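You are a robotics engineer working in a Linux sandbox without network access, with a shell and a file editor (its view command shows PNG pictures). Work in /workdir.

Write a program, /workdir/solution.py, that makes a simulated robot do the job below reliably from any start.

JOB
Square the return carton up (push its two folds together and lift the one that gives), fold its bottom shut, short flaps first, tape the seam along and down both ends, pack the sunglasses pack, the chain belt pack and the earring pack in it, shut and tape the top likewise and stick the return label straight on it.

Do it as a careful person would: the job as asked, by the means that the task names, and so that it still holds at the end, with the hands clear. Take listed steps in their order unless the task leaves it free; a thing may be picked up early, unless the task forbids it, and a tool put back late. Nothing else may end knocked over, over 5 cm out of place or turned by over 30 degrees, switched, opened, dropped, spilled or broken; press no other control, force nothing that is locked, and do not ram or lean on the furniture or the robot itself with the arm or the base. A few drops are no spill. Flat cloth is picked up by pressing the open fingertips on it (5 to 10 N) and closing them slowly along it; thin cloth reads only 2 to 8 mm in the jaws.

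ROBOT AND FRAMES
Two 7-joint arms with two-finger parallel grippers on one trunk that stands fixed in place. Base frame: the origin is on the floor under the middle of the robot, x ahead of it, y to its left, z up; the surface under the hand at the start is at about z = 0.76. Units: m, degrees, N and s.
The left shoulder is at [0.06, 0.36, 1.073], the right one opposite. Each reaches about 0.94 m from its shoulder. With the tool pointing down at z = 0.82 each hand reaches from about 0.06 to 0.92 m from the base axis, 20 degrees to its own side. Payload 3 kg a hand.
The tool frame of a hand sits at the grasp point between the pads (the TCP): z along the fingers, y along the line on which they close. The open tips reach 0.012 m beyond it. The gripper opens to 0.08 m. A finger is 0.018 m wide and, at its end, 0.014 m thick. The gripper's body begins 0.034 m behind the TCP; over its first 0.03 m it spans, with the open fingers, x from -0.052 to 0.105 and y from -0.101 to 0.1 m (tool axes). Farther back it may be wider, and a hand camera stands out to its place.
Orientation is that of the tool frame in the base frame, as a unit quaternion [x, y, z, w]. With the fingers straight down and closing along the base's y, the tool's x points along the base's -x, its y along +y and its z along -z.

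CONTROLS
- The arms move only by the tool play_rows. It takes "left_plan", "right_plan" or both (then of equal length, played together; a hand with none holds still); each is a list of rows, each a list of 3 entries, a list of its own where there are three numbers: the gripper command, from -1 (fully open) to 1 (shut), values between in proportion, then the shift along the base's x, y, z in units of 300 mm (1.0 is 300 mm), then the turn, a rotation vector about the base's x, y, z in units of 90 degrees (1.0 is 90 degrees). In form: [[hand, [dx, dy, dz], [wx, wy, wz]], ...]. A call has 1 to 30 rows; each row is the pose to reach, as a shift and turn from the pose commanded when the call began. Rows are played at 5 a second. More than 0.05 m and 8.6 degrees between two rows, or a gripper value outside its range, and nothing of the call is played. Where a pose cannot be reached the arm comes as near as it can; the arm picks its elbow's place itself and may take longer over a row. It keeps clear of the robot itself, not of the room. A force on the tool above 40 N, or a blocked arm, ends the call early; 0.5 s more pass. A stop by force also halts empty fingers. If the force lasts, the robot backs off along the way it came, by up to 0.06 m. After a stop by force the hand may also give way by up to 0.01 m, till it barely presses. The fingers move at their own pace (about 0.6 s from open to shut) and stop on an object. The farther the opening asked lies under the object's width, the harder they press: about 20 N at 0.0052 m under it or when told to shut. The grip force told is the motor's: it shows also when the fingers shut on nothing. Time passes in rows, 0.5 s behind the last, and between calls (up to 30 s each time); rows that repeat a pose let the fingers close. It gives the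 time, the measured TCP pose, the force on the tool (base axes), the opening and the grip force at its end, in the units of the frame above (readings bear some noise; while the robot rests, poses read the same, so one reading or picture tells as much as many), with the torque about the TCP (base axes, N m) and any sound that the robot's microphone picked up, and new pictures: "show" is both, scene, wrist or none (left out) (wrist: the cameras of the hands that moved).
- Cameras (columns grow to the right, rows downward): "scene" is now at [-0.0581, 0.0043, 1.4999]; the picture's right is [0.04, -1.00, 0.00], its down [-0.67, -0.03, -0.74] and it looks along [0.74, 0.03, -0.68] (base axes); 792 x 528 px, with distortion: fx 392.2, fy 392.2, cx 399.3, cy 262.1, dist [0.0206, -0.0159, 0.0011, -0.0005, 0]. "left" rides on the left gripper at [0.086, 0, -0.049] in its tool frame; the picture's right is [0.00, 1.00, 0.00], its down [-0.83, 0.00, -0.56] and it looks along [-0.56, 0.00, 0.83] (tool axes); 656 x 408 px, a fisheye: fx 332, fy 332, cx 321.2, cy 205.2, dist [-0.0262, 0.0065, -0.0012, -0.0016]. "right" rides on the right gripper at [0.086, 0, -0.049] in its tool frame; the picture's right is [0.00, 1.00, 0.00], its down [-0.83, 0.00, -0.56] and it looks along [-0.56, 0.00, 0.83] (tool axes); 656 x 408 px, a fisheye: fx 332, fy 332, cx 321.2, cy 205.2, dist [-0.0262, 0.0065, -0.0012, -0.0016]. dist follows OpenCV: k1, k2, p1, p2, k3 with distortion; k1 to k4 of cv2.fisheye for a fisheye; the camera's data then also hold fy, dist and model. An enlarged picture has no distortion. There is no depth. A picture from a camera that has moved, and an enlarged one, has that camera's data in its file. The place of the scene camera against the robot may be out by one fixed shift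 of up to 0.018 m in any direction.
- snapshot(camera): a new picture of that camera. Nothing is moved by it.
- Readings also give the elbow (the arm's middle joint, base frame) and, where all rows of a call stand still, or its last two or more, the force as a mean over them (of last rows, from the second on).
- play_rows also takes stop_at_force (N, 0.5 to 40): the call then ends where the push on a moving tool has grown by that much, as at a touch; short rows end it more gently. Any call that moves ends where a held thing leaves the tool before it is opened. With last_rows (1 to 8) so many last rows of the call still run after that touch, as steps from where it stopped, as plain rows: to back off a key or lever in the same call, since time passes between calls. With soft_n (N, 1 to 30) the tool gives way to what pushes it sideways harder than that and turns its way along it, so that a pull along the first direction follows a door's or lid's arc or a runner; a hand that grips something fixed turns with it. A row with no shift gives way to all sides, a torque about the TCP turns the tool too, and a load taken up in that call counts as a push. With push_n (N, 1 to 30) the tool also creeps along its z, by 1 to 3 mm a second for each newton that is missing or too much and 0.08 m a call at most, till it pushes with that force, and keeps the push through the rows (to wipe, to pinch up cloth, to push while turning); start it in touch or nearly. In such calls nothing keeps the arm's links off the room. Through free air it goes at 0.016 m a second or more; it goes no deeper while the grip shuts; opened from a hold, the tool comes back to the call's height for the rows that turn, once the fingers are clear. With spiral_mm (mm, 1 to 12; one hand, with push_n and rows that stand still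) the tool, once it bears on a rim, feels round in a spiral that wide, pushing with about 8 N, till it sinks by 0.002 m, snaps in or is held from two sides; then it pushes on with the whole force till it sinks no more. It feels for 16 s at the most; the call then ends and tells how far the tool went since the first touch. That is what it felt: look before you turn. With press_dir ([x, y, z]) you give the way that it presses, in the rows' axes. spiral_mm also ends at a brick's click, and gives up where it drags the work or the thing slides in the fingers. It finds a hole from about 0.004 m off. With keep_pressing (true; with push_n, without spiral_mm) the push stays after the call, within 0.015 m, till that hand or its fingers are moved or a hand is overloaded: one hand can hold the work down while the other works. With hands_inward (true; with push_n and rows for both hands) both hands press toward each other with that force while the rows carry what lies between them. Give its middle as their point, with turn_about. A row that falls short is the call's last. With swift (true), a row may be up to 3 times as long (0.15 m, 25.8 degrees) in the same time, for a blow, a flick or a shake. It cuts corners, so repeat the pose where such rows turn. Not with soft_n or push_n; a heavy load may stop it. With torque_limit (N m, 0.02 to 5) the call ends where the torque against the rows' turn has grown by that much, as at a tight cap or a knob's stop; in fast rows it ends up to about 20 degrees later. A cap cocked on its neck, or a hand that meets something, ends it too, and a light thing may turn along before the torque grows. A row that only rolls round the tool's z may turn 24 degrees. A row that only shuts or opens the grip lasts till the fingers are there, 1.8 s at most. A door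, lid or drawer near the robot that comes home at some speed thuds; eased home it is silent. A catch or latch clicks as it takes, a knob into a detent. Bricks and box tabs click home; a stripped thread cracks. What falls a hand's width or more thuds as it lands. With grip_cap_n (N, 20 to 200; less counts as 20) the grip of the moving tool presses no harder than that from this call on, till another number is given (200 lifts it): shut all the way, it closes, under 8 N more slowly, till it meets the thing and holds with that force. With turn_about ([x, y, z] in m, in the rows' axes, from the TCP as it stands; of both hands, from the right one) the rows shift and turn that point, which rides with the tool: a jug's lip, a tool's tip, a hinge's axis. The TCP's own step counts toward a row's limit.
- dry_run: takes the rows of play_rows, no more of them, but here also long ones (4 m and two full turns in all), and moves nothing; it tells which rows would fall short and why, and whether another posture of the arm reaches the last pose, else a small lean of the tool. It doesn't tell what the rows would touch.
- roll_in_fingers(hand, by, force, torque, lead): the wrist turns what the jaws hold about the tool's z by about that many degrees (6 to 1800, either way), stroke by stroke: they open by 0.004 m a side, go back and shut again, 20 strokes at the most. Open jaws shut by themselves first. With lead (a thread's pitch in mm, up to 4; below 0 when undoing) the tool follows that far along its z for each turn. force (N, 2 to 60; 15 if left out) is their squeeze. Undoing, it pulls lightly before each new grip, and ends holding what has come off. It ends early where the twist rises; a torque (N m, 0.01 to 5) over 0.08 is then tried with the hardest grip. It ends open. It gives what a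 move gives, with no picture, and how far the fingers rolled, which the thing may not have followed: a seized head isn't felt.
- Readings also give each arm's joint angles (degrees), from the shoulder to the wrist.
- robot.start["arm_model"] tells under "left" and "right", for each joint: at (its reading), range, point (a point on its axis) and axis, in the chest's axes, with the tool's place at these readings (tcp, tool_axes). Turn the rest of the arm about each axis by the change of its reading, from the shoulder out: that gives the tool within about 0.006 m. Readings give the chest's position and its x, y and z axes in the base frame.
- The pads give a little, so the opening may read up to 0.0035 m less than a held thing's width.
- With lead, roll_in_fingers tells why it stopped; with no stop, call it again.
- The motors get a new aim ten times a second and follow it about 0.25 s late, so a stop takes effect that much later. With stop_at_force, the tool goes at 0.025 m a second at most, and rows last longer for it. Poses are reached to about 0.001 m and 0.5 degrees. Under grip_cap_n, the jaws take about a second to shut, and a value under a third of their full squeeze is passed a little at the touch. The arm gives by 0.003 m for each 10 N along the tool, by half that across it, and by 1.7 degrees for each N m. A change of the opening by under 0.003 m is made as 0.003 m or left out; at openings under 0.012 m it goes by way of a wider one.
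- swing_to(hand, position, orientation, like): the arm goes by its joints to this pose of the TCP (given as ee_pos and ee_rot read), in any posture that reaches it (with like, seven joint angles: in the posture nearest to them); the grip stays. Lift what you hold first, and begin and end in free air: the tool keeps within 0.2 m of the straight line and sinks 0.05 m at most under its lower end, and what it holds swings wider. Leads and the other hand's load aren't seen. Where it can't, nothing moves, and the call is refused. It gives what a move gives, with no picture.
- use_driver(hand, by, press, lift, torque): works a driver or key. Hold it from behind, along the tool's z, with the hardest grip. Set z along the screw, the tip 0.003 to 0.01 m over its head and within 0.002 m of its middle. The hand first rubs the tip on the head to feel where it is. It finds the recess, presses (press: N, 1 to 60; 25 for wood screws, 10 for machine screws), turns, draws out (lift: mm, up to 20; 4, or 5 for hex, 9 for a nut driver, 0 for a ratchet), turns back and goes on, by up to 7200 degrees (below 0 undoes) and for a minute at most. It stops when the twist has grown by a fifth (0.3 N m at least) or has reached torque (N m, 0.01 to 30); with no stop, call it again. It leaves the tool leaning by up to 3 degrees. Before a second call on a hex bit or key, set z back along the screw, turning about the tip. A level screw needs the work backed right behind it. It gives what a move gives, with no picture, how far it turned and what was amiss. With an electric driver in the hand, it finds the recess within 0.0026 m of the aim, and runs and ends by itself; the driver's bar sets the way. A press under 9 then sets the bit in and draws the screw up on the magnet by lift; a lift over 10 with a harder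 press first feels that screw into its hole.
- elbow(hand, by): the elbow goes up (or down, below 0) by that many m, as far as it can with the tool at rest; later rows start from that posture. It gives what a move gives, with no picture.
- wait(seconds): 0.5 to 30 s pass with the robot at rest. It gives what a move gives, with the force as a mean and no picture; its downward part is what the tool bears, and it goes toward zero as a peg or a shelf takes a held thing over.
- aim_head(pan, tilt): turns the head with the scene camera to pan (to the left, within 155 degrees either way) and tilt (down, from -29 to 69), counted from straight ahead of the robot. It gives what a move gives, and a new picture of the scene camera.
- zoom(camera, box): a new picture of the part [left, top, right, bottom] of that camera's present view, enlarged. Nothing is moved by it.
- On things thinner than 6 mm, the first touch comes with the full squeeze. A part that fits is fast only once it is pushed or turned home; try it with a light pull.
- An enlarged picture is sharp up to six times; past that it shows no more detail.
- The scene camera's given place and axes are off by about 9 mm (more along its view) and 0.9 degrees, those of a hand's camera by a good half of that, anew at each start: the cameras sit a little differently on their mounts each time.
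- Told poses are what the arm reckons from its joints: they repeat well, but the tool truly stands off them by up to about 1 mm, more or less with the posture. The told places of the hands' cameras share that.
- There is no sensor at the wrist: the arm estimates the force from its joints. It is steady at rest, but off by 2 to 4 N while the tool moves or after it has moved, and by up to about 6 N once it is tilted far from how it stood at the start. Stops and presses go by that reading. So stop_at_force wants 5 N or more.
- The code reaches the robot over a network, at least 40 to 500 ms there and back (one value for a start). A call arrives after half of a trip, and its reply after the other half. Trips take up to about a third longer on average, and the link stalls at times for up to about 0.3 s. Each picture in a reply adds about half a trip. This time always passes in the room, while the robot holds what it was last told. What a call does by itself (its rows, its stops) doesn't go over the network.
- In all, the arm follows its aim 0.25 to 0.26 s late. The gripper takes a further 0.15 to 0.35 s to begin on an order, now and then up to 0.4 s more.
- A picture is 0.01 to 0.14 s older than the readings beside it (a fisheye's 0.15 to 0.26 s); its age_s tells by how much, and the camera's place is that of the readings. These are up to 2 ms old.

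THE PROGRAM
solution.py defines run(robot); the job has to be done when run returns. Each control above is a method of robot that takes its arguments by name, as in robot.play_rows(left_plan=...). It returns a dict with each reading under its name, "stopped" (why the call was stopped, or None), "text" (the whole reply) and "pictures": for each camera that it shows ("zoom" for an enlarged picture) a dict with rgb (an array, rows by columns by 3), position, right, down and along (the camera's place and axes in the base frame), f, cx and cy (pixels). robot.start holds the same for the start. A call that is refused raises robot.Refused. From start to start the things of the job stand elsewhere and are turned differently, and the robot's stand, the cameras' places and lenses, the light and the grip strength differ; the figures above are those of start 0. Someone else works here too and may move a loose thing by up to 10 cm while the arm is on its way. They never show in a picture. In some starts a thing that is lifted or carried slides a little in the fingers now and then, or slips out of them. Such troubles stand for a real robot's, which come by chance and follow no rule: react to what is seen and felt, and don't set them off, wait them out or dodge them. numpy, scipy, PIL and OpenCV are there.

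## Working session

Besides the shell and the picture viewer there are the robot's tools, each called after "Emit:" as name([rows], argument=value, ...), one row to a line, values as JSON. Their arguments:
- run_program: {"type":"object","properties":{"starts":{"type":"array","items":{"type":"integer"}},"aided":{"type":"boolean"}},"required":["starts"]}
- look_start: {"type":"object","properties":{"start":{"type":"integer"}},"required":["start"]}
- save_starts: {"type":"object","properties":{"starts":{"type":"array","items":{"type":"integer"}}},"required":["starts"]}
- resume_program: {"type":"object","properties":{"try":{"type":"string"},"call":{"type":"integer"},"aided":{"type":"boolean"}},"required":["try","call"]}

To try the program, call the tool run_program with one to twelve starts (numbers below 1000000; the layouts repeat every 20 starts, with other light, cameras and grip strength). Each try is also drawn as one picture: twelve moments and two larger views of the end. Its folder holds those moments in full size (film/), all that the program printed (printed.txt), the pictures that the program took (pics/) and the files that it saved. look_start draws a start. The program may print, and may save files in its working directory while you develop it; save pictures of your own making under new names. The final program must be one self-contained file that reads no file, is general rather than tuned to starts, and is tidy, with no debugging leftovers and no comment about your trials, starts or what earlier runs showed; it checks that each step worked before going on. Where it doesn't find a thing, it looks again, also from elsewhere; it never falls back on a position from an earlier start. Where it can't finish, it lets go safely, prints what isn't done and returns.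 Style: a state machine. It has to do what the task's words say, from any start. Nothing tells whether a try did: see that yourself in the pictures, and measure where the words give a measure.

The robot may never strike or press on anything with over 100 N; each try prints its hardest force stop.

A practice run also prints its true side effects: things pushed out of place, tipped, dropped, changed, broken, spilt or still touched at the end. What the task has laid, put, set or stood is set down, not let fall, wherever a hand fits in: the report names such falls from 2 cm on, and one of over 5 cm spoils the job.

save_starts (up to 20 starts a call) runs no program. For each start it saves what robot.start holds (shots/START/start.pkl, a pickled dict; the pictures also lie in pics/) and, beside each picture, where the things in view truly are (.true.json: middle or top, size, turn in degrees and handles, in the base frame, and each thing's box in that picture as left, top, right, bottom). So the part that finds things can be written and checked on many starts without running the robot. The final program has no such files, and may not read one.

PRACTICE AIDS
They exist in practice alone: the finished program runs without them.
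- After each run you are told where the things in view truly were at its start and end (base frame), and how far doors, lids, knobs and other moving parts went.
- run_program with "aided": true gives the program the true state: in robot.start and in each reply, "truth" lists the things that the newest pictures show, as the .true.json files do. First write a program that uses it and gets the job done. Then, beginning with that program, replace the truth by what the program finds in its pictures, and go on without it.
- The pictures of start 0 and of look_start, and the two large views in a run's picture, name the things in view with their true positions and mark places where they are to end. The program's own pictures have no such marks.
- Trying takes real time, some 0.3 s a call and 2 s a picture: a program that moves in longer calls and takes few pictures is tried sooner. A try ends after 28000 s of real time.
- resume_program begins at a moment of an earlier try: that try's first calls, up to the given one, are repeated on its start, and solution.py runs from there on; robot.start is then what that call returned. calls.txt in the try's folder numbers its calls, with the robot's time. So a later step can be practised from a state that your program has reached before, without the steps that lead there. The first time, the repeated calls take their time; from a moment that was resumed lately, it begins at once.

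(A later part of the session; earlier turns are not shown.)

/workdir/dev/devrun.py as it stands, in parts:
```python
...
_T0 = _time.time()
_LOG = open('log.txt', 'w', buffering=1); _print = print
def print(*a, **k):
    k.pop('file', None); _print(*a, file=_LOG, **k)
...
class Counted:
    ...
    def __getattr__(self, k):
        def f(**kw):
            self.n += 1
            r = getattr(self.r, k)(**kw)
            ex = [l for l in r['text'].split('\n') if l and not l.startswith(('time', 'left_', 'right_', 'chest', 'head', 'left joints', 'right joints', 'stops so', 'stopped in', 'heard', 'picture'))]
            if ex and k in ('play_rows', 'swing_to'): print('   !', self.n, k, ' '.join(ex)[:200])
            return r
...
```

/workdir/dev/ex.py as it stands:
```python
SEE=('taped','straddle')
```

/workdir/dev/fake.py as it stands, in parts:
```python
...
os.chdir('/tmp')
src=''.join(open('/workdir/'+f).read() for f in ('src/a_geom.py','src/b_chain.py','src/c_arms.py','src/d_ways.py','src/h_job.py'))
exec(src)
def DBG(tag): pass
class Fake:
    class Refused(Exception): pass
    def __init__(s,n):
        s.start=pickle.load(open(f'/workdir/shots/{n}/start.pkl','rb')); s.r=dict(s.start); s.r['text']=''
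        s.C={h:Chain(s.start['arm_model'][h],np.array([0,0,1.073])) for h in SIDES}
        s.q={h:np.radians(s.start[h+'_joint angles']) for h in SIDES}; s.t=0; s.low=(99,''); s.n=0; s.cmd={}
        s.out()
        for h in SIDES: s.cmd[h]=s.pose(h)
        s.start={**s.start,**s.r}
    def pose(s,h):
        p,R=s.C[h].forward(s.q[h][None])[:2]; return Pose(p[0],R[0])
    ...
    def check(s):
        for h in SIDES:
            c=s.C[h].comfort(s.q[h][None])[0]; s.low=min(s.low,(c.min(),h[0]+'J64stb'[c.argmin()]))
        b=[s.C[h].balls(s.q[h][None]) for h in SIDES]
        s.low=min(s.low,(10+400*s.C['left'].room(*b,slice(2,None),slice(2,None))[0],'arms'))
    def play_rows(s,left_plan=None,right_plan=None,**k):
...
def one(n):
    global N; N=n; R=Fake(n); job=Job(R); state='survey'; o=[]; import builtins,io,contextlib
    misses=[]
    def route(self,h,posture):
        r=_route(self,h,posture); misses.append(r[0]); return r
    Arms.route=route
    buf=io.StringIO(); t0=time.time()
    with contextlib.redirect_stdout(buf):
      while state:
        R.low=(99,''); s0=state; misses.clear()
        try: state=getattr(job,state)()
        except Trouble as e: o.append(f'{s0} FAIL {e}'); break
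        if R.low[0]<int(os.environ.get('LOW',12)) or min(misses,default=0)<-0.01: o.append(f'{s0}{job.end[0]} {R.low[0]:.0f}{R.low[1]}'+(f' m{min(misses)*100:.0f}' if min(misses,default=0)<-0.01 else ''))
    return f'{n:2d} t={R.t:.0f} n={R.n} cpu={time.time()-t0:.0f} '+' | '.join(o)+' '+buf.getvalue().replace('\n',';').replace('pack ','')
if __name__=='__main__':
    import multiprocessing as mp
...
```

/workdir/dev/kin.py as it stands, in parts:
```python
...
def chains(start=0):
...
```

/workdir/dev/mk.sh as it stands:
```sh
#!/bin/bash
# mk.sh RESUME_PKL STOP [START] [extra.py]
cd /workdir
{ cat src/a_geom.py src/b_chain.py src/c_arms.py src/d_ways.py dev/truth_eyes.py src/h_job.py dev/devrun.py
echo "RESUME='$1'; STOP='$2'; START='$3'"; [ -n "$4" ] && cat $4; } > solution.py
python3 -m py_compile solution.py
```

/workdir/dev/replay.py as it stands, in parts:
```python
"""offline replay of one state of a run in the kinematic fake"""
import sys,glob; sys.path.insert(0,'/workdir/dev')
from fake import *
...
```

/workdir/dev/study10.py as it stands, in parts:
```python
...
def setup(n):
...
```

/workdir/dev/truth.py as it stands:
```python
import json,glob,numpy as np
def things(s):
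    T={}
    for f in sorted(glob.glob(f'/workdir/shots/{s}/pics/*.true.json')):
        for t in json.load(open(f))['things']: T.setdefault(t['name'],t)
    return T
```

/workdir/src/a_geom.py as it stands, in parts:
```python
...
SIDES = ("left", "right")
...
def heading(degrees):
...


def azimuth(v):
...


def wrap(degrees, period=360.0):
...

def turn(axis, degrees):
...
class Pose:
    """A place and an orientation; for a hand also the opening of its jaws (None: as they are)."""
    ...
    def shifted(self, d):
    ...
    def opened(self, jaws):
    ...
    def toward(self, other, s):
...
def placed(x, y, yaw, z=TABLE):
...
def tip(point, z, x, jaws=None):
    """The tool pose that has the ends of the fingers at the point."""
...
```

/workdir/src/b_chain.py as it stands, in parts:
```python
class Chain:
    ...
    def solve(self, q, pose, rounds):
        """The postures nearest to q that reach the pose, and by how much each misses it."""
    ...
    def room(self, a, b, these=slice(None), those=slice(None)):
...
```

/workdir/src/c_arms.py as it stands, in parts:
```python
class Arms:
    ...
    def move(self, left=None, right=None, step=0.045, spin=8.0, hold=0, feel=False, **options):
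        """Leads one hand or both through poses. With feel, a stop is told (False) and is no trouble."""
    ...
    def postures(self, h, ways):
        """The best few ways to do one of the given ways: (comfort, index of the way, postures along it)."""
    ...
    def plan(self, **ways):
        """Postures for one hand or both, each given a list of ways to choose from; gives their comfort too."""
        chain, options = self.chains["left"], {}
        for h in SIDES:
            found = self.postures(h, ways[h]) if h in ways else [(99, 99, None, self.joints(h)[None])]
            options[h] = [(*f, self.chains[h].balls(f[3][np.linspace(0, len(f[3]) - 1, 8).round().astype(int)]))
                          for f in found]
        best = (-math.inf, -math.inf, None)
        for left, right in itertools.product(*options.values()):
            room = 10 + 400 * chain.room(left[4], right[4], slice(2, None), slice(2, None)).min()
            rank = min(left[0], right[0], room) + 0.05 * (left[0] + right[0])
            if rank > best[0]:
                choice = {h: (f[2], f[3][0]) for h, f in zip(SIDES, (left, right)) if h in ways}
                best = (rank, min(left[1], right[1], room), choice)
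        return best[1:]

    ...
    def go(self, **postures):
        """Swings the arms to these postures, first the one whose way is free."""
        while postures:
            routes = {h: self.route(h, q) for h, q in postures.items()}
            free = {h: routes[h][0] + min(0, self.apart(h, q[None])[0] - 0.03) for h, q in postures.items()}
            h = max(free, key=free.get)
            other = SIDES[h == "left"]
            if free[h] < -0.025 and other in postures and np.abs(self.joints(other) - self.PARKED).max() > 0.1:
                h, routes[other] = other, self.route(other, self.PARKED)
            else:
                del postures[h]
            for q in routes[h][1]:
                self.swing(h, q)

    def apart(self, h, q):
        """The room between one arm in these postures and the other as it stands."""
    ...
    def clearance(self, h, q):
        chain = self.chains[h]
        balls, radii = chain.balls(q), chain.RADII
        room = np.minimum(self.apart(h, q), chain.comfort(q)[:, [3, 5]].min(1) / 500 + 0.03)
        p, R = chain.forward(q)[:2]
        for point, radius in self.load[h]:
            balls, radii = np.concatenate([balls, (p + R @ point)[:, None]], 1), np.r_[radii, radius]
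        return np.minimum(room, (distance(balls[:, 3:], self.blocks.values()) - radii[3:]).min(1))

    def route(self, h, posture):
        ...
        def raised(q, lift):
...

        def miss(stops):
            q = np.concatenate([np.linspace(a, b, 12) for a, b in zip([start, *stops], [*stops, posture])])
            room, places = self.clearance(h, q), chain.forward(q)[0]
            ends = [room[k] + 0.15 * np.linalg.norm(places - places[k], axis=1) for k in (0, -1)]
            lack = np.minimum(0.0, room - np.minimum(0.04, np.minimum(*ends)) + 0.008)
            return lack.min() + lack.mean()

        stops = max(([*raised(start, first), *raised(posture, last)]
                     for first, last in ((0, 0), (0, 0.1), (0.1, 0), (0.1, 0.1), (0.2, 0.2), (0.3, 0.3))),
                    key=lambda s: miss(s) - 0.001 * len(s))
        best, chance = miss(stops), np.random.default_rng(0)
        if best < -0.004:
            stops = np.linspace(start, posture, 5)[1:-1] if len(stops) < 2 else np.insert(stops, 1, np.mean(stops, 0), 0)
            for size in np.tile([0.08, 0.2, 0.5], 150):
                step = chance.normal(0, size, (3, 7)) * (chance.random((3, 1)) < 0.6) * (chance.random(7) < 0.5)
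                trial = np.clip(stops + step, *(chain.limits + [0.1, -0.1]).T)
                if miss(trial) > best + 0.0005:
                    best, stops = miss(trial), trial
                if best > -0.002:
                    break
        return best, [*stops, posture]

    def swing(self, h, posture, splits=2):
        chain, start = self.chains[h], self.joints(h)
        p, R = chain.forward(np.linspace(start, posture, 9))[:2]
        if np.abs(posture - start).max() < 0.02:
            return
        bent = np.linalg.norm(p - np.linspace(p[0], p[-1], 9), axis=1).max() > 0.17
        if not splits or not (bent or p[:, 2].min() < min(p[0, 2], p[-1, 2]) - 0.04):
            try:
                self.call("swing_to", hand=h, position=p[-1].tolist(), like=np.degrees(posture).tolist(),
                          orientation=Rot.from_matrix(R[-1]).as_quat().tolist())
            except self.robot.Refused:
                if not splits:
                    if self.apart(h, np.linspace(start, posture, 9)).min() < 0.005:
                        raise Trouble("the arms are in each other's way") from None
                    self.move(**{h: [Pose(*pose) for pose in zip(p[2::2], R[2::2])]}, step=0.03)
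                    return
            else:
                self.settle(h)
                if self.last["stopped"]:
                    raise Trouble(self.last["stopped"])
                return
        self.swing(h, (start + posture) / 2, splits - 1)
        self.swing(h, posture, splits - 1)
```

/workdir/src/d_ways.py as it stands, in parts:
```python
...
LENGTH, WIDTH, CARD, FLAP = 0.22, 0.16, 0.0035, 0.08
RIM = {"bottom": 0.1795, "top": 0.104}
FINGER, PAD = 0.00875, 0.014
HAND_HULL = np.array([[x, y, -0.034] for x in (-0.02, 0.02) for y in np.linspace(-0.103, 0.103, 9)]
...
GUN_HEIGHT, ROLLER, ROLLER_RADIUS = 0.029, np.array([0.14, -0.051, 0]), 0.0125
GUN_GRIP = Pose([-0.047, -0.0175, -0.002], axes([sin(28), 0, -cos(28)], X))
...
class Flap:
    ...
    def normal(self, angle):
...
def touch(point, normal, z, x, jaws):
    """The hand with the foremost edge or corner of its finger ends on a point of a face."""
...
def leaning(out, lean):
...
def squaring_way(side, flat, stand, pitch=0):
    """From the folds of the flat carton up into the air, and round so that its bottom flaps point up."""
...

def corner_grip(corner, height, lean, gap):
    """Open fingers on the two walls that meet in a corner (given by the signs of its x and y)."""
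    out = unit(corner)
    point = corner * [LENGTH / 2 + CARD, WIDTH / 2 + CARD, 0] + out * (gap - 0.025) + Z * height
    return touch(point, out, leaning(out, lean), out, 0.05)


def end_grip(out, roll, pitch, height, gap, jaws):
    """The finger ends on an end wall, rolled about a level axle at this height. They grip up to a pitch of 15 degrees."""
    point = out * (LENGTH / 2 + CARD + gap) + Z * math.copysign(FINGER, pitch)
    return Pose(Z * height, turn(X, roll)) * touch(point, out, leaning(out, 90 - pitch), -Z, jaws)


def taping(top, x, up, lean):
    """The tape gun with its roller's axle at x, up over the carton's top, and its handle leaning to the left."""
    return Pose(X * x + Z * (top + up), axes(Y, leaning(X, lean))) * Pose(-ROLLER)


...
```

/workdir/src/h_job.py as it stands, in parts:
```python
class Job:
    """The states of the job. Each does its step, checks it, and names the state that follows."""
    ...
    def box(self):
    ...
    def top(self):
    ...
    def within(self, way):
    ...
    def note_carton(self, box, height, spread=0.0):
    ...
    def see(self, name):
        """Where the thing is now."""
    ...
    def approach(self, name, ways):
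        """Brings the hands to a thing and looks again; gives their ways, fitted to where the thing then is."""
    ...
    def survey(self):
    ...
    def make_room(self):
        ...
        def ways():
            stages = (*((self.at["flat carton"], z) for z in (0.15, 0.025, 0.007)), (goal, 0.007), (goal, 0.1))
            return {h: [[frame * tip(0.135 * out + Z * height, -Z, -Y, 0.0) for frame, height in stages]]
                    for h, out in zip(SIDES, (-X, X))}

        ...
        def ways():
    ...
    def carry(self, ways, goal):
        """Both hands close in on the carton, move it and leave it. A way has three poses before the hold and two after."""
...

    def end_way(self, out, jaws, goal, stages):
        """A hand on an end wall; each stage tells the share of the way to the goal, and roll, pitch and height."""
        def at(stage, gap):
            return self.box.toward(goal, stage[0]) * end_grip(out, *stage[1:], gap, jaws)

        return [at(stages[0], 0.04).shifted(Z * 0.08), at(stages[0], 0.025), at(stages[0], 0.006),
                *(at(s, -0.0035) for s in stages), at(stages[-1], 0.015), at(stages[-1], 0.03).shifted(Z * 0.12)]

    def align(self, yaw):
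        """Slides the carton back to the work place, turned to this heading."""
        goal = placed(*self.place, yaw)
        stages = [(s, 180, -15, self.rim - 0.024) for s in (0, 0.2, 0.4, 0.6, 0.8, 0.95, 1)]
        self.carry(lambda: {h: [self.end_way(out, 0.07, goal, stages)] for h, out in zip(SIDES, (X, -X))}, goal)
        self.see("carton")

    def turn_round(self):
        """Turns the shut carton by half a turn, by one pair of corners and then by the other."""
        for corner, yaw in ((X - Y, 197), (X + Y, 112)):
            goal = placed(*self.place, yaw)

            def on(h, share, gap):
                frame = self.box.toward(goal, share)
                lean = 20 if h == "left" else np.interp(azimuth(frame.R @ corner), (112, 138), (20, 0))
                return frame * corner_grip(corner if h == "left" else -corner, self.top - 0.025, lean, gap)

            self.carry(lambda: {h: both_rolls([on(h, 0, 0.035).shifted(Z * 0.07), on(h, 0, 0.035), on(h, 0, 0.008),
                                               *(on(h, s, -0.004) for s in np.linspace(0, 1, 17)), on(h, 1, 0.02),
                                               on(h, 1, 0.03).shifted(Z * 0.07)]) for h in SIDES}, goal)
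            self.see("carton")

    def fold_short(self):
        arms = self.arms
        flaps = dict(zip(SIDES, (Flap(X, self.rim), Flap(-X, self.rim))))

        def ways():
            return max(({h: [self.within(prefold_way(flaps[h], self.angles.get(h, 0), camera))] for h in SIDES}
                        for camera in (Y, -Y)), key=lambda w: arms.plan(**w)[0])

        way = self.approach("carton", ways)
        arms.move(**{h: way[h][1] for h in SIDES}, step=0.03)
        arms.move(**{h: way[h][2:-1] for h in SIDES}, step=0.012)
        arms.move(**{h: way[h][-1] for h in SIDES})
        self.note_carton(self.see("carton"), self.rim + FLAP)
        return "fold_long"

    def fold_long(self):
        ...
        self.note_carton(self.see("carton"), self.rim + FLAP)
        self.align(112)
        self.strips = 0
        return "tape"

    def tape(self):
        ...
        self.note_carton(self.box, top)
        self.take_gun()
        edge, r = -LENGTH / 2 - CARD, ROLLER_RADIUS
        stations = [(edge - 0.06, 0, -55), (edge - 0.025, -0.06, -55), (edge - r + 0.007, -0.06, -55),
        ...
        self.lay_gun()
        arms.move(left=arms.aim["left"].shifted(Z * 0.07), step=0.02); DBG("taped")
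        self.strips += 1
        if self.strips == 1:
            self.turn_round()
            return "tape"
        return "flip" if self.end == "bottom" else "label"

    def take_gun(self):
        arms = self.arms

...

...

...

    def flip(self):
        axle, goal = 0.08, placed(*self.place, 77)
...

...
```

```bash
cd /workdir && cat > dev/sub.py <<'EOF'
def sub(path, old, new):
    path='/workdir/'+path; s=open(path).read()
    assert s.count(old)==1,(path,old[:80],s.count(old))
    open(path,'w').write(s.replace(old,new))
def between(path, a, b, new):
    path='/workdir/'+path; s=open(path).read()
    assert s.count(a)==1,(path,a,s.count(a))
    i=s.index(a); j=s.index(b,i+1) if b else len(s)
    open(path,'w').write(s[:i]+new+s[j:])
EOF
python3 - <<'EOF'
import sys; sys.path.insert(0,'/workdir/dev')
from sub import *
sub('src/c_arms.py',"room = 10 + 400 * chain.room(left[4], right[4], slice(2, None), slice(2, None)).min()","room = 500 * chain.room(left[4], right[4], slice(2, None), slice(2, None)).min() - 5")
sub('src/c_arms.py',"min(0, self.apart(h, q[None])[0] - 0.03)","min(0, self.apart(h, q[None])[0] - 0.05)")
sub('src/c_arms.py',"if free[h] < -0.025 and","if free[h] < -0.015 and")
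sub('src/c_arms.py',"room = np.minimum(self.apart(h, q), chain","room = np.minimum(self.apart(h, q) - 0.04, chain")
sub('src/c_arms.py',"if self.apart(h, np.linspace(start, posture, 9)).min() < 0.005:","if self.apart(h, np.linspace(start, posture, 9)).min() < 0.02:")
between('src/c_arms.py',"        stops = max(([*raised(start, first)","            for size in np.tile",'''        def bridged(lift):
            a, b = (raised(q, lift)[0] for q in (start, posture))
            ends = chain.pose(a).p, chain.pose(b).p
            between = [chain.solve(q[None], Pose(p, chain.pose(q).R), 8)[0][0]
                       for q, p in zip(np.linspace(a, b, 4)[1:3], np.linspace(*ends, 4)[1:3])]
            return [a, *between, b]

        lifts = (0, 0), (0, 0.1), (0.1, 0), (0.1, 0.1), (0.2, 0.2), (0.3, 0.3)
        stops = max([*([*raised(start, first), *raised(posture, last)] for first, last in lifts), bridged(0.1), bridged(0.2)],
                    key=lambda s: miss(s) - 0.001 * len(s))
        best, chance = miss(stops), np.random.default_rng(0)
        if best < -0.004:
            stops = np.array(max(bridged(0.1), bridged(0.2), key=miss))
            best = miss(stops)
''')
sub('src/c_arms.py',"chance.normal(0, size, (3, 7)) * (chance.random((3, 1)) < 0.6)","chance.normal(0, size, (4, 7)) * (chance.random((4, 1)) < 0.5)")
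sub('src/c_arms.py',"np.tile([0.08, 0.2, 0.5], 150)","np.tile([0.08, 0.2, 0.4], 150)")
# make_room keeps the postures for squaring
sub('src/h_job.py','''            return {h: [[frame * tip(0.135 * out + Z * height, -Z, -Y, 0.0) for frame, height in stages]]
''','''            return {h: [[frame * tip(0.135 * out + Z * height, -Z, -Y, 0) for frame, height in stages]
                        + squaring_way(h, goal, placed(*self.place, -95))]
''')
sub('src/h_job.py',"(0.15, 0.025, 0.007)), (goal, 0.007), (goal, 0.1))","(0.15, 0.025, 0.008)), (goal, 0.008), (goal, 0.1))")
between('src/d_ways.py',"def corner_grip(","def end_grip(","")
between('src/d_ways.py',"def end_grip(","def taping(",'''def wall_grip(out, roll, pitch, height, gap, jaws):
    """The finger ends on a wall, rolled about a level axle at this height. They grip up to a pitch of 15 degrees."""
    point = out * (np.abs(out) @ [LENGTH / 2, WIDTH / 2, 0] + CARD + gap) + Z * math.copysign(FINGER, pitch)
    return Pose(Z * height, turn(X, roll)) * touch(point, out, leaning(out, 90 - pitch), -Z, jaws)


''')
between('src/h_job.py',"    def end_way(","    def fold_short(",'''    def wall_way(self, out, jaws, goal, stages):
        """A hand on a wall; each stage tells the share of the way to the goal, and roll, pitch and height."""
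        def at(stage, gap):
            return self.box.toward(goal, stage[0]) * wall_grip(out, *stage[1:], gap, jaws)

        return [at(stages[0], 0.04).shifted(Z * 0.08), at(stages[0], 0.025), at(stages[0], 0.006),
                *(at(s, -0.0035) for s in stages), at(stages[-1], 0.015), at(stages[-1], 0.03).shifted(Z * 0.12)]

    def slide(self, yaw):
        """Slides the carton to the work place, turned to this heading, by the walls that suit the hands."""
        goal = placed(*self.place, yaw)
        out = max((X, Y, -X, -Y), key=lambda v: self.box.toward(goal, 0.5).R @ v @ heading(105))
        stages = [(s, 180, -15, self.rim - 0.024) for s in np.linspace(0, 1, 11)]
        self.carry(lambda: {"left": [self.wall_way(out, 0.07, goal, stages)], "right": [self.wall_way(-out, 0.07, goal, stages)]}, goal)
        self.see("carton")

''')
s=open('/workdir/src/h_job.py').read().replace('self.end_way(','self.wall_way(').replace('self.align(112)','self.slide(112)').replace("            self.turn_round()\n","            for yaw in TURNS:\n                self.slide(yaw)\n")
open('/workdir/src/h_job.py','w').write(s)
sub('src/d_ways.py',"FINGER, PAD =","TURNS = 148, 238, 112\nFINGER, PAD =")
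between('src/h_job.py',"        self.take_gun()\n        edge","        arms.move(left=arms.aim[\"left\"].shifted(Z * 0.07)",'''        self.run_gun()
''')
between('src/h_job.py',"    def take_gun(","    def flip(",'''    def gun_way(self, gun):
        """From above the lying gun down to it, up and over to the carton, and along the tape's path."""
        edge, r = -LENGTH / 2 - CARD, ROLLER_RADIUS
        stations = [(edge - 0.07, 0.01, -55), (edge - 0.025, -0.06, -55), (edge - r + 0.007, -0.06, -55),
                    (edge - r + 0.007, -0.008, -55), (edge - r + 0.005, 0.003, -50), (edge - 0.003, r - 0.002, -35),
                    (edge + 0.006, r - 0.003, -25), (edge + 0.012, r - 0.006, -20), (0.015, r - 0.006, -20),
                    (0.012, 0.03, -35), (-0.04, 0.13, -45)]
        grip = gun * GUN_GRIP
        path = self.within([taping(self.top, *s) * GUN_GRIP for s in stations])
        lifted = grip.shifted(Z * 0.12)
        return [lifted.opened(0.05), grip, lifted, lifted.toward(path[0], 0.5).shifted(Z * 0.04), *path]

    def run_gun(self):
        arms = self.arms
        grip = self.approach("gun", lambda: {"right": [self.gun_way(self.at["gun"])]})["right"][1]
        self.gun_home = self.gun_home or self.at["gun"]
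        arms.move(right=[grip.shifted(Z * 0.03)], step=0.03)
        arms.move(right=grip, step=0.012, hold=1)
        arms.grip(right=0, hold=3); DBG("gun")
        arms.move(right=self.gun_way(self.at["gun"])[2:5], step=0.02, spin=5)
        self.see("carton"); DBG("brought")
        way = self.gun_way(self.gun_home)
        arms.move(right=way[5], step=0.025)
        arms.move(right=way[6], step=0.005, hold=2); DBG("wall")
        arms.move(right=way[7], step=0.005); DBG("leg")
        arms.move(right=way[8:12], step=0.008, spin=4); DBG("corner")
        arms.move(right=way[12], step=0.006, hold=1); DBG("top")
        arms.move(right=way[13:], step=0.015, spin=4); DBG("cut")
        arms.move(right=[way[4].shifted(Z * 0.05), way[3], way[2], way[1].shifted(Z * 0.025)], step=0.02, spin=5)
        arms.move(right=way[1].shifted(Z * 0.002), step=0.006, hold=1); DBG("laid")
        arms.grip(right=0.05, hold=3)
        arms.move(right=way[0], step=0.03)
        self.at["gun"] = self.gun_home

''')
s=open('/workdir/dev/fake.py').read().replace("10+400*s.C['left'].room(*b,slice(2,None),slice(2,None))[0]","500*s.C['left'].room(*b,slice(2,None),slice(2,None))[0]-5")
s=s.replace("def DBG(tag): pass","""LOWS=[]
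def DBG(tag):
    R=CUR[0]
    if R.low[0]<int(os.environ.get('LOW',12)): LOWS.append(f'{tag} {R.low[0]:.0f}{R.low[1]}')
    R.low=(99,'')
CUR=[None]""").replace("s.start={**s.start,**s.r}\n","s.start={**s.start,**s.r}; CUR[0]=s\n")
s=s.replace("""        if R.low[0]<int(os.environ.get('LOW',12)) or min(misses,default=0)<-0.01: o.append(f'{s0}{job.end[0]} {R.low[0]:.0f}{R.low[1]}'+(f' m{min(misses)*100:.0f}' if min(misses,default=0)<-0.01 else ''))""",
"""        DBG('end')
        if LOWS or min(misses,default=0)<-0.01: o.append(f'{s0}.{job.end[0]} '+','.join(LOWS)+(f' m{min(misses)*100:.0f}' if min(misses,default=0)<-0.01 else ''))
        LOWS.clear()""").replace("+' '+buf.getvalue().replace('\\n',';').replace('pack ','')","")
open('/workdir/dev/fake.py','w').write(s)
EOF
grep -n "note_carton(self, box" -A3 src/h_job.py; OMP_NUM_THREADS=1 LOW=8 timeout 560 python3 dev/fake.py 4 0 3 8 13 19 1 6
```

```text
31:    def note_carton(self, box, height, spread=0.0):
32-        self.at["carton"] = placed(*box.p[:2], wrap(box.yaw - 90, 180) + 90)
33-        self.arms.blocks["carton"] = (self.box, (LENGTH / 2 + spread, WIDTH / 2 + spread, height))
34-
 4 t=200 n=76 cpu=5 fold_long.b first 6arms | tape FAIL a pose is out of reach
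 0 t=212 n=82 cpu=6 fold_long.b first 6arms | tape FAIL a pose is out of reach
 3 t=244 n=96 cpu=7 make_room.b drag -11lb,dragged -10lb,end -6lb | fold_long.b first 6arms | tape FAIL a pose is out of reach
 8 t=222 n=86 cpu=7 fold_long.b first 6arms | tape FAIL a pose is out of reach
13 t=212 n=81 cpu=8 survey.b straddle 3l6 | fold_long.b first 6arms | tape FAIL a pose is out of reach
19 t=222 n=86 cpu=8 survey.b straddle 5l6,gun 6r6,brought 6r6,laid 6r6,taped 5lJ | fold_long.b first 6arms | tape FAIL a pose is out of reach
 1 t=215 n=82 cpu=8 survey.b brought 7r6,top 7r6,laid 8r6 | fold_long.b first 6arms | tape FAIL a pose is out of reach
 6 t=221 n=86 cpu=8 fold_long.b first 6arms | tape FAIL a pose is out of reach
```

```bash
cd /workdir && cat > dev/study19.py <<'EOF'
from study10 import *
def place(flat): return flat.p[0] - np.interp(flat.p[0], (0.5, 0.66), (-0.02, 0.045)), flat.p[1] + 0.05
for n in (4,0,3,19):
    A,flat,T=setup(n); pl=place(flat); print(n,np.round(pl,2))
    for rim in (0.1795,0.104):
      for h,s in (('left',1),('right',-1)):
        o=[]
        for az in range(40,171,10):
            P=placed(*pl,az-90)*wall_grip(s*Y,180,-15,rim-0.024,0,0.07)
            f=A.postures(h,[[P]]); o.append(f'{max([x[1] for x in f],default=-99):4.0f}')
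        print('  ',rim,h[0],''.join(o))
EOF
cd dev; OMP_NUM_THREADS=1 python3 study19.py
```

```text
4 [ 0.56 -0.2 ]
   0.1795 l   -3 -99 -99 -99 -99 -99 -99 -99 -99 -99 -99 -99 -99 -99
   0.1795 r  -99 -99 -99  21  38  52  60  60  55  45  36  27  20  14
   0.104 l  -99 -99 -99 -99 -99 -99 -99 -99 -99 -99 -99 -99 -99 -99
   0.104 r  -99 -99 -99  13  34  38  38  38  38  38  38  32  25  21
0 [ 0.64 -0.12]
   0.1795 l   31 -99 -99 -99 -99 -99 -99 -99 -99 -99 -99 -99 -99 -99
   0.1795 r  -99 -99 -99 -99 -99 -99  30  47  57  60  57  47  40  33
   0.104 l   24 -99 -99 -99 -99 -99 -99 -99 -99 -99 -99 -99 -99 -99
   0.104 r  -99 -99 -99 -99 -99 -99  23  38  38  38  38  38  38  37
3 [ 0.5  -0.17]
   0.1795 l   27  -2 -99 -99 -99 -99 -99 -99 -99 -99 -99 -99 -99 -99
   0.1795 r  -99 -99  19  33  46  56  60  60  53  43  34  25  17  10
   0.104 l   24 -99 -99 -99 -99 -99 -99 -99 -99 -99 -99 -99 -99 -99
   0.104 r  -99 -99  11  30  38  38  38  38  38  38  38  30  22  16
19 [ 0.58 -0.26]
   0.1795 l  -99 -99 -99 -99 -99 -99 -99 -99 -99 -99 -99 -99 -99 -99
   0.1795 r  -99 -99   7  31  47  57  60  59  48  39  30  23  17  12
   0.104 l  -99 -99 -99 -99 -99 -99 -99 -99 -99 -99 -99 -99 -99 -99
   0.104 r  -99 -99 -99  28  38  38  38  38  38  38  35  28  23  19
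```

```bash
cd /workdir && sed -i 's/return Pose(Z \* height, turn(X, roll)) \* touch(point, out/return Pose(Z * height, turn(np.abs(out), roll)) * touch(point, out/' src/d_ways.py && cd dev && OMP_NUM_THREADS=1 python3 study19.py;  OMP_NUM_THREADS=1 LOW=8 timeout 460 python3 fake.py 4 0 3 8 13 19 1 6
```

```text
4 [ 0.56 -0.2 ]
   0.1795 l  -99  27  46  56  60  54  43  28   8 -99   0  19  35  48
   0.1795 r   17  17  23  31  40  49  59  60  56  47  31   6 -99 -99
   0.104 l  -99  19  38  38  38  38  38  28   8 -99   0  17  32  38
   0.104 r   23  22  28  35  38  38  38  38  38  38  27 -99 -99 -99
0 [ 0.64 -0.12]
   0.1795 l  -99 -99  30  48  57  60  52  39  25   5 -99   3  22  40
   0.1795 r   18  31  36  43  52  60  60  53  39  16 -99 -99 -99 -99
   0.104 l  -99 -99  23  38  38  38  38  38  26   5 -99   3  20  37
   0.104 r   21  34  38  38  38  38  38  38  34   1 -99 -99 -99 -99
3 [ 0.5  -0.17]
   0.1795 l   36  51  59  60  55  48  40  22   3 -99   4  21  35  46
   0.1795 r    9   9  11  19  27  36  45  55  60  60  55  44  31  14
   0.104 l   30  38  38  38  38  38  38  24   5 -99   3  18  26  34
   0.104 r   15  17  17  24  31  38  38  38  38  38  38  38  27   4
19 [ 0.58 -0.26]
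   0.1795 l  -99 -99  29  46  55  51  40  26   5 -99   5  24  39  49
   0.1795 r   20  22  29  38  47  57  60  58  49  33  12 -99 -99 -99
   0.104 l  -99 -99  21  38  38  38  38  27   5 -99   3  21  36  38
   0.104 r   25  27  34  38  38  38  38  38  38  30  -5 -99 -99 -99
 4 t=200 n=76 cpu=7 fold_long.b first 6arms | tape FAIL a pose is out of reach
 0 t=212 n=82 cpu=7 fold_long.b first 6arms | tape FAIL a pose is out of reach
 3 t=244 n=96 cpu=8 make_room.b drag -11lb,dragged -10lb,end -6lb | fold_long.b first 6arms | tape FAIL a pose is out of reach
 8 t=222 n=86 cpu=7 fold_long.b first 6arms | tape FAIL a pose is out of reach
13 t=212 n=81 cpu=6 survey.b straddle 3l6 | fold_long.b first 6arms | tape FAIL a pose is out of reach
19 t=222 n=86 cpu=6 survey.b straddle 5l6,gun 6r6,brought 6r6,laid 6r6,taped 5lJ | fold_long.b first 6arms | tape FAIL a pose is out of reach
 1 t=215 n=82 cpu=6 fold_long.b first 6arms | tape FAIL a pose is out of reach
 6 t=221 n=86 cpu=6 survey.b brought 7r6,top 7r6,laid 8r6 | fold_long.b first 6arms | tape FAIL a pose is out of reach
```

```bash
cd /workdir; python3 - <<'EOF'
import sys; sys.path.insert(0,'/workdir/dev')
from sub import *
sub('src/h_job.py','''            return {h: [[frame * tip(0.135 * out + Z * height, -Z, -Y, 0) for frame, height in stages]
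                        + squaring_way(h, goal, placed(*self.place, -95))]
''','''            return {h: [[frame * tip(0.135 * out + Z * height, -Z, -Y, 0) for frame, height in stages]]
''')
between('src/d_ways.py',"def wall_grip(","def taping(",'''def end_grip(out, roll, pitch, height, gap, jaws):
    """The finger ends on an end wall, rolled about a level axle at this height. They grip up to a pitch of 15 degrees."""
    point = out * (LENGTH / 2 + CARD + gap) + Z * math.copysign(FINGER, pitch)
    return Pose(Z * height, turn(X, roll)) * touch(point, out, leaning(out, 90 - pitch), -Z, jaws)


''')
sub('src/d_ways.py',"TURNS = 148, 238, 112\n","")
between('src/h_job.py',"    def wall_way(","    def fold_short(",'''    def end_way(self, out, jaws, goal, stages):
        """A hand on an end wall; each stage tells the share of the way to the goal, and roll, pitch and height."""
        def at(stage, gap):
            return self.box.toward(goal, stage[0]) * end_grip(out, *stage[1:], gap, jaws)

        return [at(stages[0], 0.04).shifted(Z * 0.08), at(stages[0], 0.025), at(stages[0], 0.006),
                *(at(s, -0.0035) for s in stages), at(stages[-1], 0.015), at(stages[-1], 0.03).shifted(Z * 0.12)]

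    def align(self, yaw):
        """Slides the open carton to the work place, turned to this heading."""
        goal = placed(*self.place, yaw)
        stages = [(s, 180, -15, self.rim - 0.024) for s in (0, 0.2, 0.4, 0.6, 0.8, 0.95, 1)]
        self.carry(lambda: {h: [self.end_way(out, 0.07, goal, stages)] for h, out in zip(SIDES, (X, -X))}, goal)
        self.see("carton")

    def slew(self, yaw):
        """Turns the shut carton to this heading, with a fingertip pressed on each of two opposite corners of its top."""
        goal = placed(*self.place, yaw)
        corners = [np.array([x, y, 0]) for x in (-0.095, 0.095) for y in (-0.066, 0.066)]
        corner = max(corners, key=lambda c: self.box.toward(goal, 0.5).R @ c @ heading(100))

        def way(sign, roll):
            def on(share, lift):
                frame = self.box.toward(goal, share)
                out = sign * heading(90 + 0.5 * wrap(azimuth(frame.R @ corner) - 90))
                return touch(frame * (sign * corner + Z * (self.top + lift)), Z, leaning(out, 15), turn(Z, roll) @ out, 0)

            return [on(0, 0.08), on(0, 0.03), on(0, 0.008), *(on(s, -0.003) for s in np.linspace(0, 1, 17)), on(1, 0.02), on(1, 0.08)]

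        self.carry(lambda: {h: [way(sign, roll) for roll in (0, 180)] for h, sign in zip(SIDES, (1, -1))}, goal)
        self.see("carton")

''')
s=open('/workdir/src/h_job.py').read().replace('self.wall_way(','self.end_way(').replace('self.slide(112)','self.align(112)').replace("            for yaw in TURNS:\n                self.slide(yaw)\n","            self.slew(6)\n            self.slew(-68)\n")
open('/workdir/src/h_job.py','w').write(s)
EOF
OMP_NUM_THREADS=1 LOW=8 timeout 560 python3 dev/fake.py 4 0 3 8 13 19 1 6
```

```text
 4 t=780 n=307 cpu=22 fold_long.b first 6arms | fold_long.t first 6arms
 0 t=794 n=308 cpu=22 fold_long.b first 6arms | spread.t spread 7arms | fold_long.t first 6arms
 3 t=811 n=319 cpu=18 fold_long.b first 6arms | tape.b straddle 5l6,gun 6r6,brought 6r6,laid 6r6,taped 5lJ | tape.b gun 6r6,brought 6r6,laid 6r6,taped 7r6 | fold_long.t first 6arms | tape.t gun 8r6,brought 6r6,laid 6r6,taped 8r6 | tape.t gun 8r6,brought 6r6,laid 6r6,taped 8r6
 8 t=787 n=307 cpu=18 fold_long.b first 6arms | tape.b straddle 3l6 | fold_long.t first 6arms | tape.t straddle 7l6,taped 6lJ
13 t=812 n=315 cpu=17 fold_long.b first 6arms | tape.b brought 7r6,top 7r6,laid 8r6 | tape.b brought 8r6,top 7r6,laid 8r6 | fold_long.t first 6arms | tape.t laid -37r6,taped -38r6
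19 t=222 n=86 cpu=8 fold_long.b first 6arms | tape FAIL a pose is out of reach
 1 t=817 n=320 cpu=15 fold_long.b first 6arms | tape.b gun 7r6,brought 3r6,top 4r6,cut 8r6,laid 4r6,taped 8r6 | tape.b brought 7r6,top 3r6,cut 6r6 | fold_long.t first 6arms
 6 t=796 n=311 cpu=15 fold_long.b first 6arms | tape.b straddle 8lb,gun 8lb,brought 8lb,wall 8lb,leg 8lb,corner 8lb,top 8lb,cut 8lb,laid 8lb,taped 8lb | fold_long.t first 6arms
```

```bash
cd /workdir && cat > dev/study20.py <<'EOF'
import sys; sys.path.insert(0,'/workdir/dev')
from fake import *
import fake
np.set_printoptions(linewidth=200,suppress=True,precision=0)
def setup(n):
    fake.N=n; R=Fake(n); job=Job(R); job.survey(); return job
if __name__=='__main__':
  print(np.degrees(setup(0).arms.chains['right'].limits).T)
  for n in map(int,sys.argv[1:]):
    job=setup(n); A=job.arms; ch=A.chains['right']
    for end in RIM:
      job.end=end
      for yaw in (112,122):
        job.note_carton(placed(*job.place,yaw),0.2); way=job.gun_way(job.at['gun'])
        f=A.postures('right',[way]); f2=A.postures('right',[way[4:]]); f3=A.postures('right',[way[:3]])
        print(n,np.round(job.place,2)*100,job.at['gun'].p*100,end,yaw,[round(max([x[1] for x in g],default=-99)) for g in (f,f2,f3)], *([np.degrees(max(f,key=lambda x:x[1])[3][[0,-3]]).round().tolist()] if f else []))
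EOF
OMP_NUM_THREADS=1 python3 dev/study20.py 19 1 13 3 8
```

```text
[[-164.  -99. -164.    6. -164.  -33. -209.]
 [ 164.   99.  164.  174.  164.  179.  119.]]
19 [ 58. -26.] [ 67. -62.  79.] bottom 112 [19, 35, 36] [[5.0, 27.0, -34.0, 118.0, 67.0, 34.0, 88.0], [12.0, -13.0, -12.0, 138.0, 99.0, 27.0, -95.0]]
19 [ 58. -26.] [ 67. -62.  79.] bottom 122 [26, 34, 36] [[17.0, 32.0, -48.0, 117.0, 74.0, 40.0, 86.0], [33.0, -11.0, -34.0, 135.0, 87.0, 34.0, -92.0]]
19 [ 58. -26.] [ 67. -62.  79.] top 112 [21, 30, 36] [[17.0, 32.0, -48.0, 117.0, 74.0, 40.0, 86.0], [35.0, -6.0, -35.0, 139.0, 112.0, 29.0, -112.0]]
19 [ 58. -26.] [ 67. -62.  79.] top 122 [33, 34, 36] [[34.0, 53.0, -73.0, 116.0, 93.0, 61.0, 83.0], [84.0, 46.0, -98.0, 139.0, 119.0, 80.0, -93.0]]
1 [ 59. -11.] [ 68. -47.  79.] bottom 112 [3, 21, 27] [[25.0, 21.0, -37.0, 128.0, 72.0, 22.0, 96.0], [38.0, -7.0, -17.0, 129.0, 122.0, 11.0, -107.0]]
1 [ 59. -11.] [ 68. -47.  79.] bottom 122 [11, 35, 27] [[36.0, 25.0, -48.0, 127.0, 77.0, 27.0, 94.0], [58.0, -7.0, -39.0, 130.0, 104.0, 19.0, -97.0]]
1 [ 59. -11.] [ 68. -47.  79.] top 112 [18, 11, 27] [[48.0, 33.0, -63.0, 127.0, 85.0, 36.0, 92.0], [110.0, 20.0, -94.0, 135.0, 132.0, 33.0, -102.0]]
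1 [ 59. -11.] [ 68. -47.  79.] top 122 [20, 24, 27] [[48.0, 33.0, -63.0, 127.0, 85.0, 36.0, 92.0], [101.0, 16.0, -88.0, 133.0, 120.0, 40.0, -102.0]]
13 [ 57. -14.] [ 60. -52.  79.] bottom 112 [7, 26, 37] [[1.0, 10.0, -19.0, 139.0, 67.0, 19.0, 87.0], [14.0, -10.0, 4.0, 134.0, 118.0, 15.0, -102.0]]
13 [ 57. -14.] [ 60. -52.  79.] bottom 122 [11, 31, 37] [[19.0, 12.0, -38.0, 138.0, 71.0, 22.0, 84.0], [37.0, -9.0, -21.0, 134.0, 102.0, 22.0, -96.0]]
13 [ 57. -14.] [ 60. -52.  79.] top 112 [11, 22, 37] [[32.0, 15.0, -52.0, 138.0, 75.0, 26.0, 82.0], [57.0, -4.0, -41.0, 135.0, 135.0, 19.0, -125.0]]
13 [ 57. -14.] [ 60. -52.  79.] top 122 [18, 24, 37] [[41.0, 19.0, -61.0, 137.0, 79.0, 30.0, 81.0], [76.0, -3.0, -62.0, 135.0, 116.0, 27.0, -113.0]]
3 [ 50. -17.] [ 54. -53.  79.] bottom 112 [7, 22, 27] [[-12.0, 2.0, -9.0, 148.0, 69.0, 16.0, 82.0], [0.0, -27.0, 16.0, 150.0, 114.0, 21.0, -95.0]]
3 [ 50. -17.] [ 54. -53.  79.] bottom 122 [8, 25, 27] [[10.0, 2.0, -31.0, 148.0, 70.0, 17.0, 82.0], [27.0, -24.0, -12.0, 148.0, 100.0, 21.0, -96.0]]
3 [ 50. -17.] [ 54. -53.  79.] top 112 [8, 21, 27] [[24.0, 2.0, -44.0, 148.0, 71.0, 17.0, 81.0], [41.0, -19.0, -26.0, 149.0, 139.0, 17.0, -132.0]]
3 [ 50. -17.] [ 54. -53.  79.] top 122 [9, 24, 27] [[30.0, 3.0, -51.0, 148.0, 71.0, 18.0, 81.0], [57.0, -20.0, -43.0, 147.0, 118.0, 19.0, -122.0]]
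8 [ 53. -26.] [ 60. -60.  79.] bottom 112 [15, 25, 39] [[8.0, 17.0, -36.0, 131.0, 69.0, 27.0, 85.0], [16.0, -24.0, -14.0, 148.0, 97.0, 23.0, -95.0]]
8 [ 53. -26.] [ 60. -60.  79.] bottom 122 [18, 29, 39] [[23.0, 22.0, -52.0, 130.0, 75.0, 33.0, 82.0], [36.0, -25.0, -35.0, 146.0, 82.0, 26.0, -91.0]]
8 [ 53. -26.] [ 60. -60.  79.] top 112 [16, 24, 39] [[13.0, 18.0, -41.0, 131.0, 71.0, 28.0, 84.0], [25.0, -16.0, -25.0, 149.0, 113.0, 27.0, -115.0]]
8 [ 53. -26.] [ 60. -60.  79.] top 122 [22, 27, 39] [[25.0, 23.0, -54.0, 130.0, 76.0, 34.0, 82.0], [44.0, -17.0, -46.0, 146.0, 97.0, 31.0, -110.0]]
```

```bash
cd /workdir && sed -i "s|except Trouble as e: o.append(f'{s0} FAIL {e}'); break|except Trouble as e: import traceback; o.append(f'{s0} FAIL {e} '+'>'.join(f'{f.name}:{f.lineno}' for f in traceback.extract_tb(e.__traceback__))); break|; s|R.low=(99,''); s0=state; misses.clear()|R.low=(99,''); s0=state; misses.clear(); LOWS.clear()|" dev/fake.py && cat > dev/study21.py <<'EOF'
from study20 import *
for n in map(int,sys.argv[1:]):
    job=setup(n); A=job.arms
    for end in RIM:
        job.end=end; job.note_carton(placed(*job.place,112),0.2); o=[]
        def carry(ways,goal):
            w=ways(); o.append([[round(max([x[1] for x in A.postures(h,[k])],default=-99)) for k in w[h]] for h in SIDES]+[round(max(-99,A.plan(**w)[0]))]); job.note_carton(goal,0.2)
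        job.carry=carry; job.slew(6); job.slew(-68); job.slew(203); job.slew(112)
        print(n,np.round(job.place,2)*100,end,o)
EOF
cd dev; OMP_NUM_THREADS=1 python3 study21.py 19 0 3 8;  OMP_NUM_THREADS=1 python3 fake.py 19
```

```text
19 [ 58. -26.] bottom [[[-99, -99], [25, 25], -99], [[32, -99], [37, 37], 30], [[36, -99], [37, 37], 27], [[24, -99], [30, 30], 24]]
19 [ 58. -26.] top [[[-99, -99], [27, 26], -99], [[32, -99], [35, 40], 31], [[33, 0], [33, 38], 21], [[29, -99], [32, 30], 29]]
0 [ 64. -12.] bottom [[[16, -34], [32, 19], 16], [[37, -99], [35, 40], 34], [[36, -99], [32, 30], 32], [[35, -33], [29, 29], 29]]
0 [ 64. -12.] top [[[23, -16], [32, 27], 23], [[32, -34], [33, 44], 32], [[31, -99], [33, 37], 30], [[28, -14], [33, 35], 28]]
3 [ 50. -17.] bottom [[[22, -99], [15, 13], 13], [[21, -99], [26, 24], 20], [[33, 5], [26, 24], 26], [[36, -99], [19, 17], 19]]
3 [ 50. -17.] top [[[17, -99], [14, 12], 12], [[16, 0], [25, 23], 16], [[33, 8], [25, 19], 25], [[29, -99], [18, 16], 18]]
8 [ 53. -26.] bottom [[[26, -99], [16, 15], 15], [[32, 0], [28, 28], 28], [[39, 3], [28, 28], 27], [[37, -99], [23, 21], 23]]
8 [ 53. -26.] top [[[26, -99], [17, 15], 12], [[26, 0], [30, 30], 26], [[34, 7], [30, 29], 29], [[29, -99], [23, 18], 23]]
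19 t=222 n=86 cpu=6 fold_long.b held 10arms,first 6arms,both 12lJ,creased 8lJ,clamp 11lJ | tape FAIL a pose is out of reach one:69>tape:820>slew:743>carry:706>approach:628>bring:319
```

```bash
cd /workdir && python3 - <<'EOF'
import sys; sys.path.insert(0,'/workdir/dev')
from sub import *
sub('src/h_job.py',"            self.slew(6)\n            self.slew(-68)\n","            self.slew(200)\n            self.slew(112)\n")
sub('src/h_job.py',"        def way(sign, roll):","        def way(sign):")
sub('src/h_job.py',"turn(Z, roll) @ out, 0)","out, 0)")
sub('src/h_job.py',"[way(sign, roll) for roll in (0, 180)]","[way(sign)]")
s=open('/workdir/dev/devrun.py').read()
s=s.replace("""            r = getattr(self.r, k)(**kw)
""","""            try: r = getattr(self.r, k)(**kw)
            except self.Refused as e: self.n -= 1; print('   refused', k, str(e)[:80]); raise
            _print(self.n, k, r.get('time'), *(r.get(h + '_joint angles') for h in SIDES), file=_JOINTS)
""").replace("_print = print\n","_print = print; _JOINTS = open('joints.txt', 'w', buffering=1)\n")
open('/workdir/dev/devrun.py','w').write(s)
EOF
grep -c . runs/044_start0/calls.txt; tail -2 runs/044_start0/calls.txt; ls runs/044_start0/*.pkl | grep state;  dev/mk.sh /workdir/runs/044_start0/state_93.pkl label "" dev/ex.py
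```

```text
143
142 243.0 s play_rows
143 245.1 s play_rows
runs/044_start0/state_0.pkl
runs/044_start0/state_11.pkl
runs/044_start0/state_24.pkl
runs/044_start0/state_40.pkl
runs/044_start0/state_54.pkl
runs/044_start0/state_93.pkl
```

Emit:
resume_program(try="runs/044_start0", call=93, aided=true)

```text
start 0: the program ran to its end; ended at 248 s after 49 calls; force stops 0; side effects: none; picture: runs/045_start0/film.png
truly, at the start (base frame, m): return carton middle [0.703, -0.091, 0.762], turned -103.0 degrees; sunglasses pack middle [0.819, 0.085, 0.78], turned -98.0 degrees; return carton inside top [0.66, -0.081, 0.843], turned -103.0 degrees; chain belt pack middle [0.629, 0.132, 0.778], turned 46.0 degrees; earring pack middle [0.68, 0.278, 0.774], turned 38.0 degrees; return label middle [0.787, 0.259, 0.835], turned -93.0 degrees; return carton back bottom flap middle [0.577, -0.226, 0.771], turned to 0.0 degrees (shut 90.0, open 0.0); return carton right bottom flap middle [0.574, -0.256, 0.765], turned to -0.0 degrees (shut 90.0, open 0.0); return carton back wall middle [0.666, -0.247, 0.771], turned to 178.0 degrees (shut 90.0, open 0.0); return carton front bottom flap middle [0.614, -0.07, 0.762], turned to 0.0 degrees (shut 90.0, open 0.0); return carton left bottom flap middle [0.625, -0.042, 0.768], turned to 0.0 degrees (shut 90.0, open 0.0); return carton left wall middle [0.71, -0.062, 0.768], turned to 2.0 degrees (shut 90.0, open 0.0); return carton back top flap middle [0.755, -0.268, 0.771], turned to 0.0 degrees (shut 90.0, open 0.0); return carton front top flap middle [0.792, -0.112, 0.762], turned to 0.0 degrees (shut 90.0, open 0.0); return carton left top flap middle [0.795, -0.082, 0.768], turned to 0.0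 degrees (shut 90.0, open 0.0)
truly, at the end (base frame, m): return carton middle [0.545, -0.209, 0.891], turned -39.0 degrees; sunglasses pack middle [0.819, 0.085, 0.78], turned -98.0 degrees; return carton inside top [0.596, -0.145, 0.936], turned -39.0 degrees; chain belt pack middle [0.629, 0.132, 0.778], turned 46.0 degrees; earring pack middle [0.68, 0.278, 0.774], turned 38.0 degrees; return label middle [0.787, 0.259, 0.835], turned -93.0 degrees; return carton left bottom flap middle [0.541, -0.1, 0.938], turned to 90.0 degrees (shut 90.0, open 0.0); return carton front bottom flap middle [0.571, -0.177, 0.942], turned to 90.3 degrees (shut 90.0, open 0.0); return carton back bottom flap middle [0.622, -0.113, 0.942], turned to 90.3 degrees (shut 90.0, open 0.0); return carton right bottom flap middle [0.652, -0.189, 0.938], turned to 90.0 degrees (shut 90.0, open 0.0); return carton left wall middle [0.509, -0.075, 0.891], turned to 89.9 degrees (shut 90.0, open 0.0); return carton right wall middle [0.684, -0.214, 0.891], turned to 89.9 degrees (shut 90.0, open 0.0); return carton back wall middle [0.648, -0.081, 0.891], turned to 90.1 degrees (shut 90.0, open 0.0); return carton left top flap middle [0.509, -0.075, 0.804], turned to 0.0 degrees (shut 90.0, open 0.0); return carton right top flap middle [0.684, -0.214, 0.804], turned to -0.0 degrees (shut 90.0, open 0.0); return carton front top flap middle [0.546, -0.208, 0.8], turned to 1.1 degrees (shut 90.0, open 0.0)
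truly, parts that move: return carton back bottom flap turns from 90 (shut) to 0 (open) degrees: 0 at the start, -0.6 to 90.3 on the way, 90.3 at the end; return carton right bottom flap turns from 90 (shut) to 0 (open) degrees: -0 at the start, -0 to 90.3 on the way, 90 at the end; return carton back wall turns from 90 (shut) to 0 (open) degrees: 178 at the start, 86.3 to 178 on the way, 90.1 at the end; return carton front bottom flap turns from 90 (shut) to 0 (open) degrees: 0 at the start, -0.2 to 90.3 on the way, 90.3 at the end; return carton left bottom flap turns from 90 (shut) to 0 (open) degrees: 0 at the start, 0 to 90 on the way, 90 at the end; return carton left wall turns from 90 (shut) to 0 (open) degrees: 2 at the start, 2 to 93.7 on the way, 89.9 at the end; return carton back top flap turns from 90 (shut) to 0 (open) degrees: 0 at the start, -0.4 to 1.5 on the way, -0.4 at the end; return carton front top flap turns from 90 (shut) to 0 (open) degrees: 0 at the start, -0.1 to 1.1 on the way, 1.1 at the end
FAILED in tape bottom Trouble('a pose is out of reach')
```

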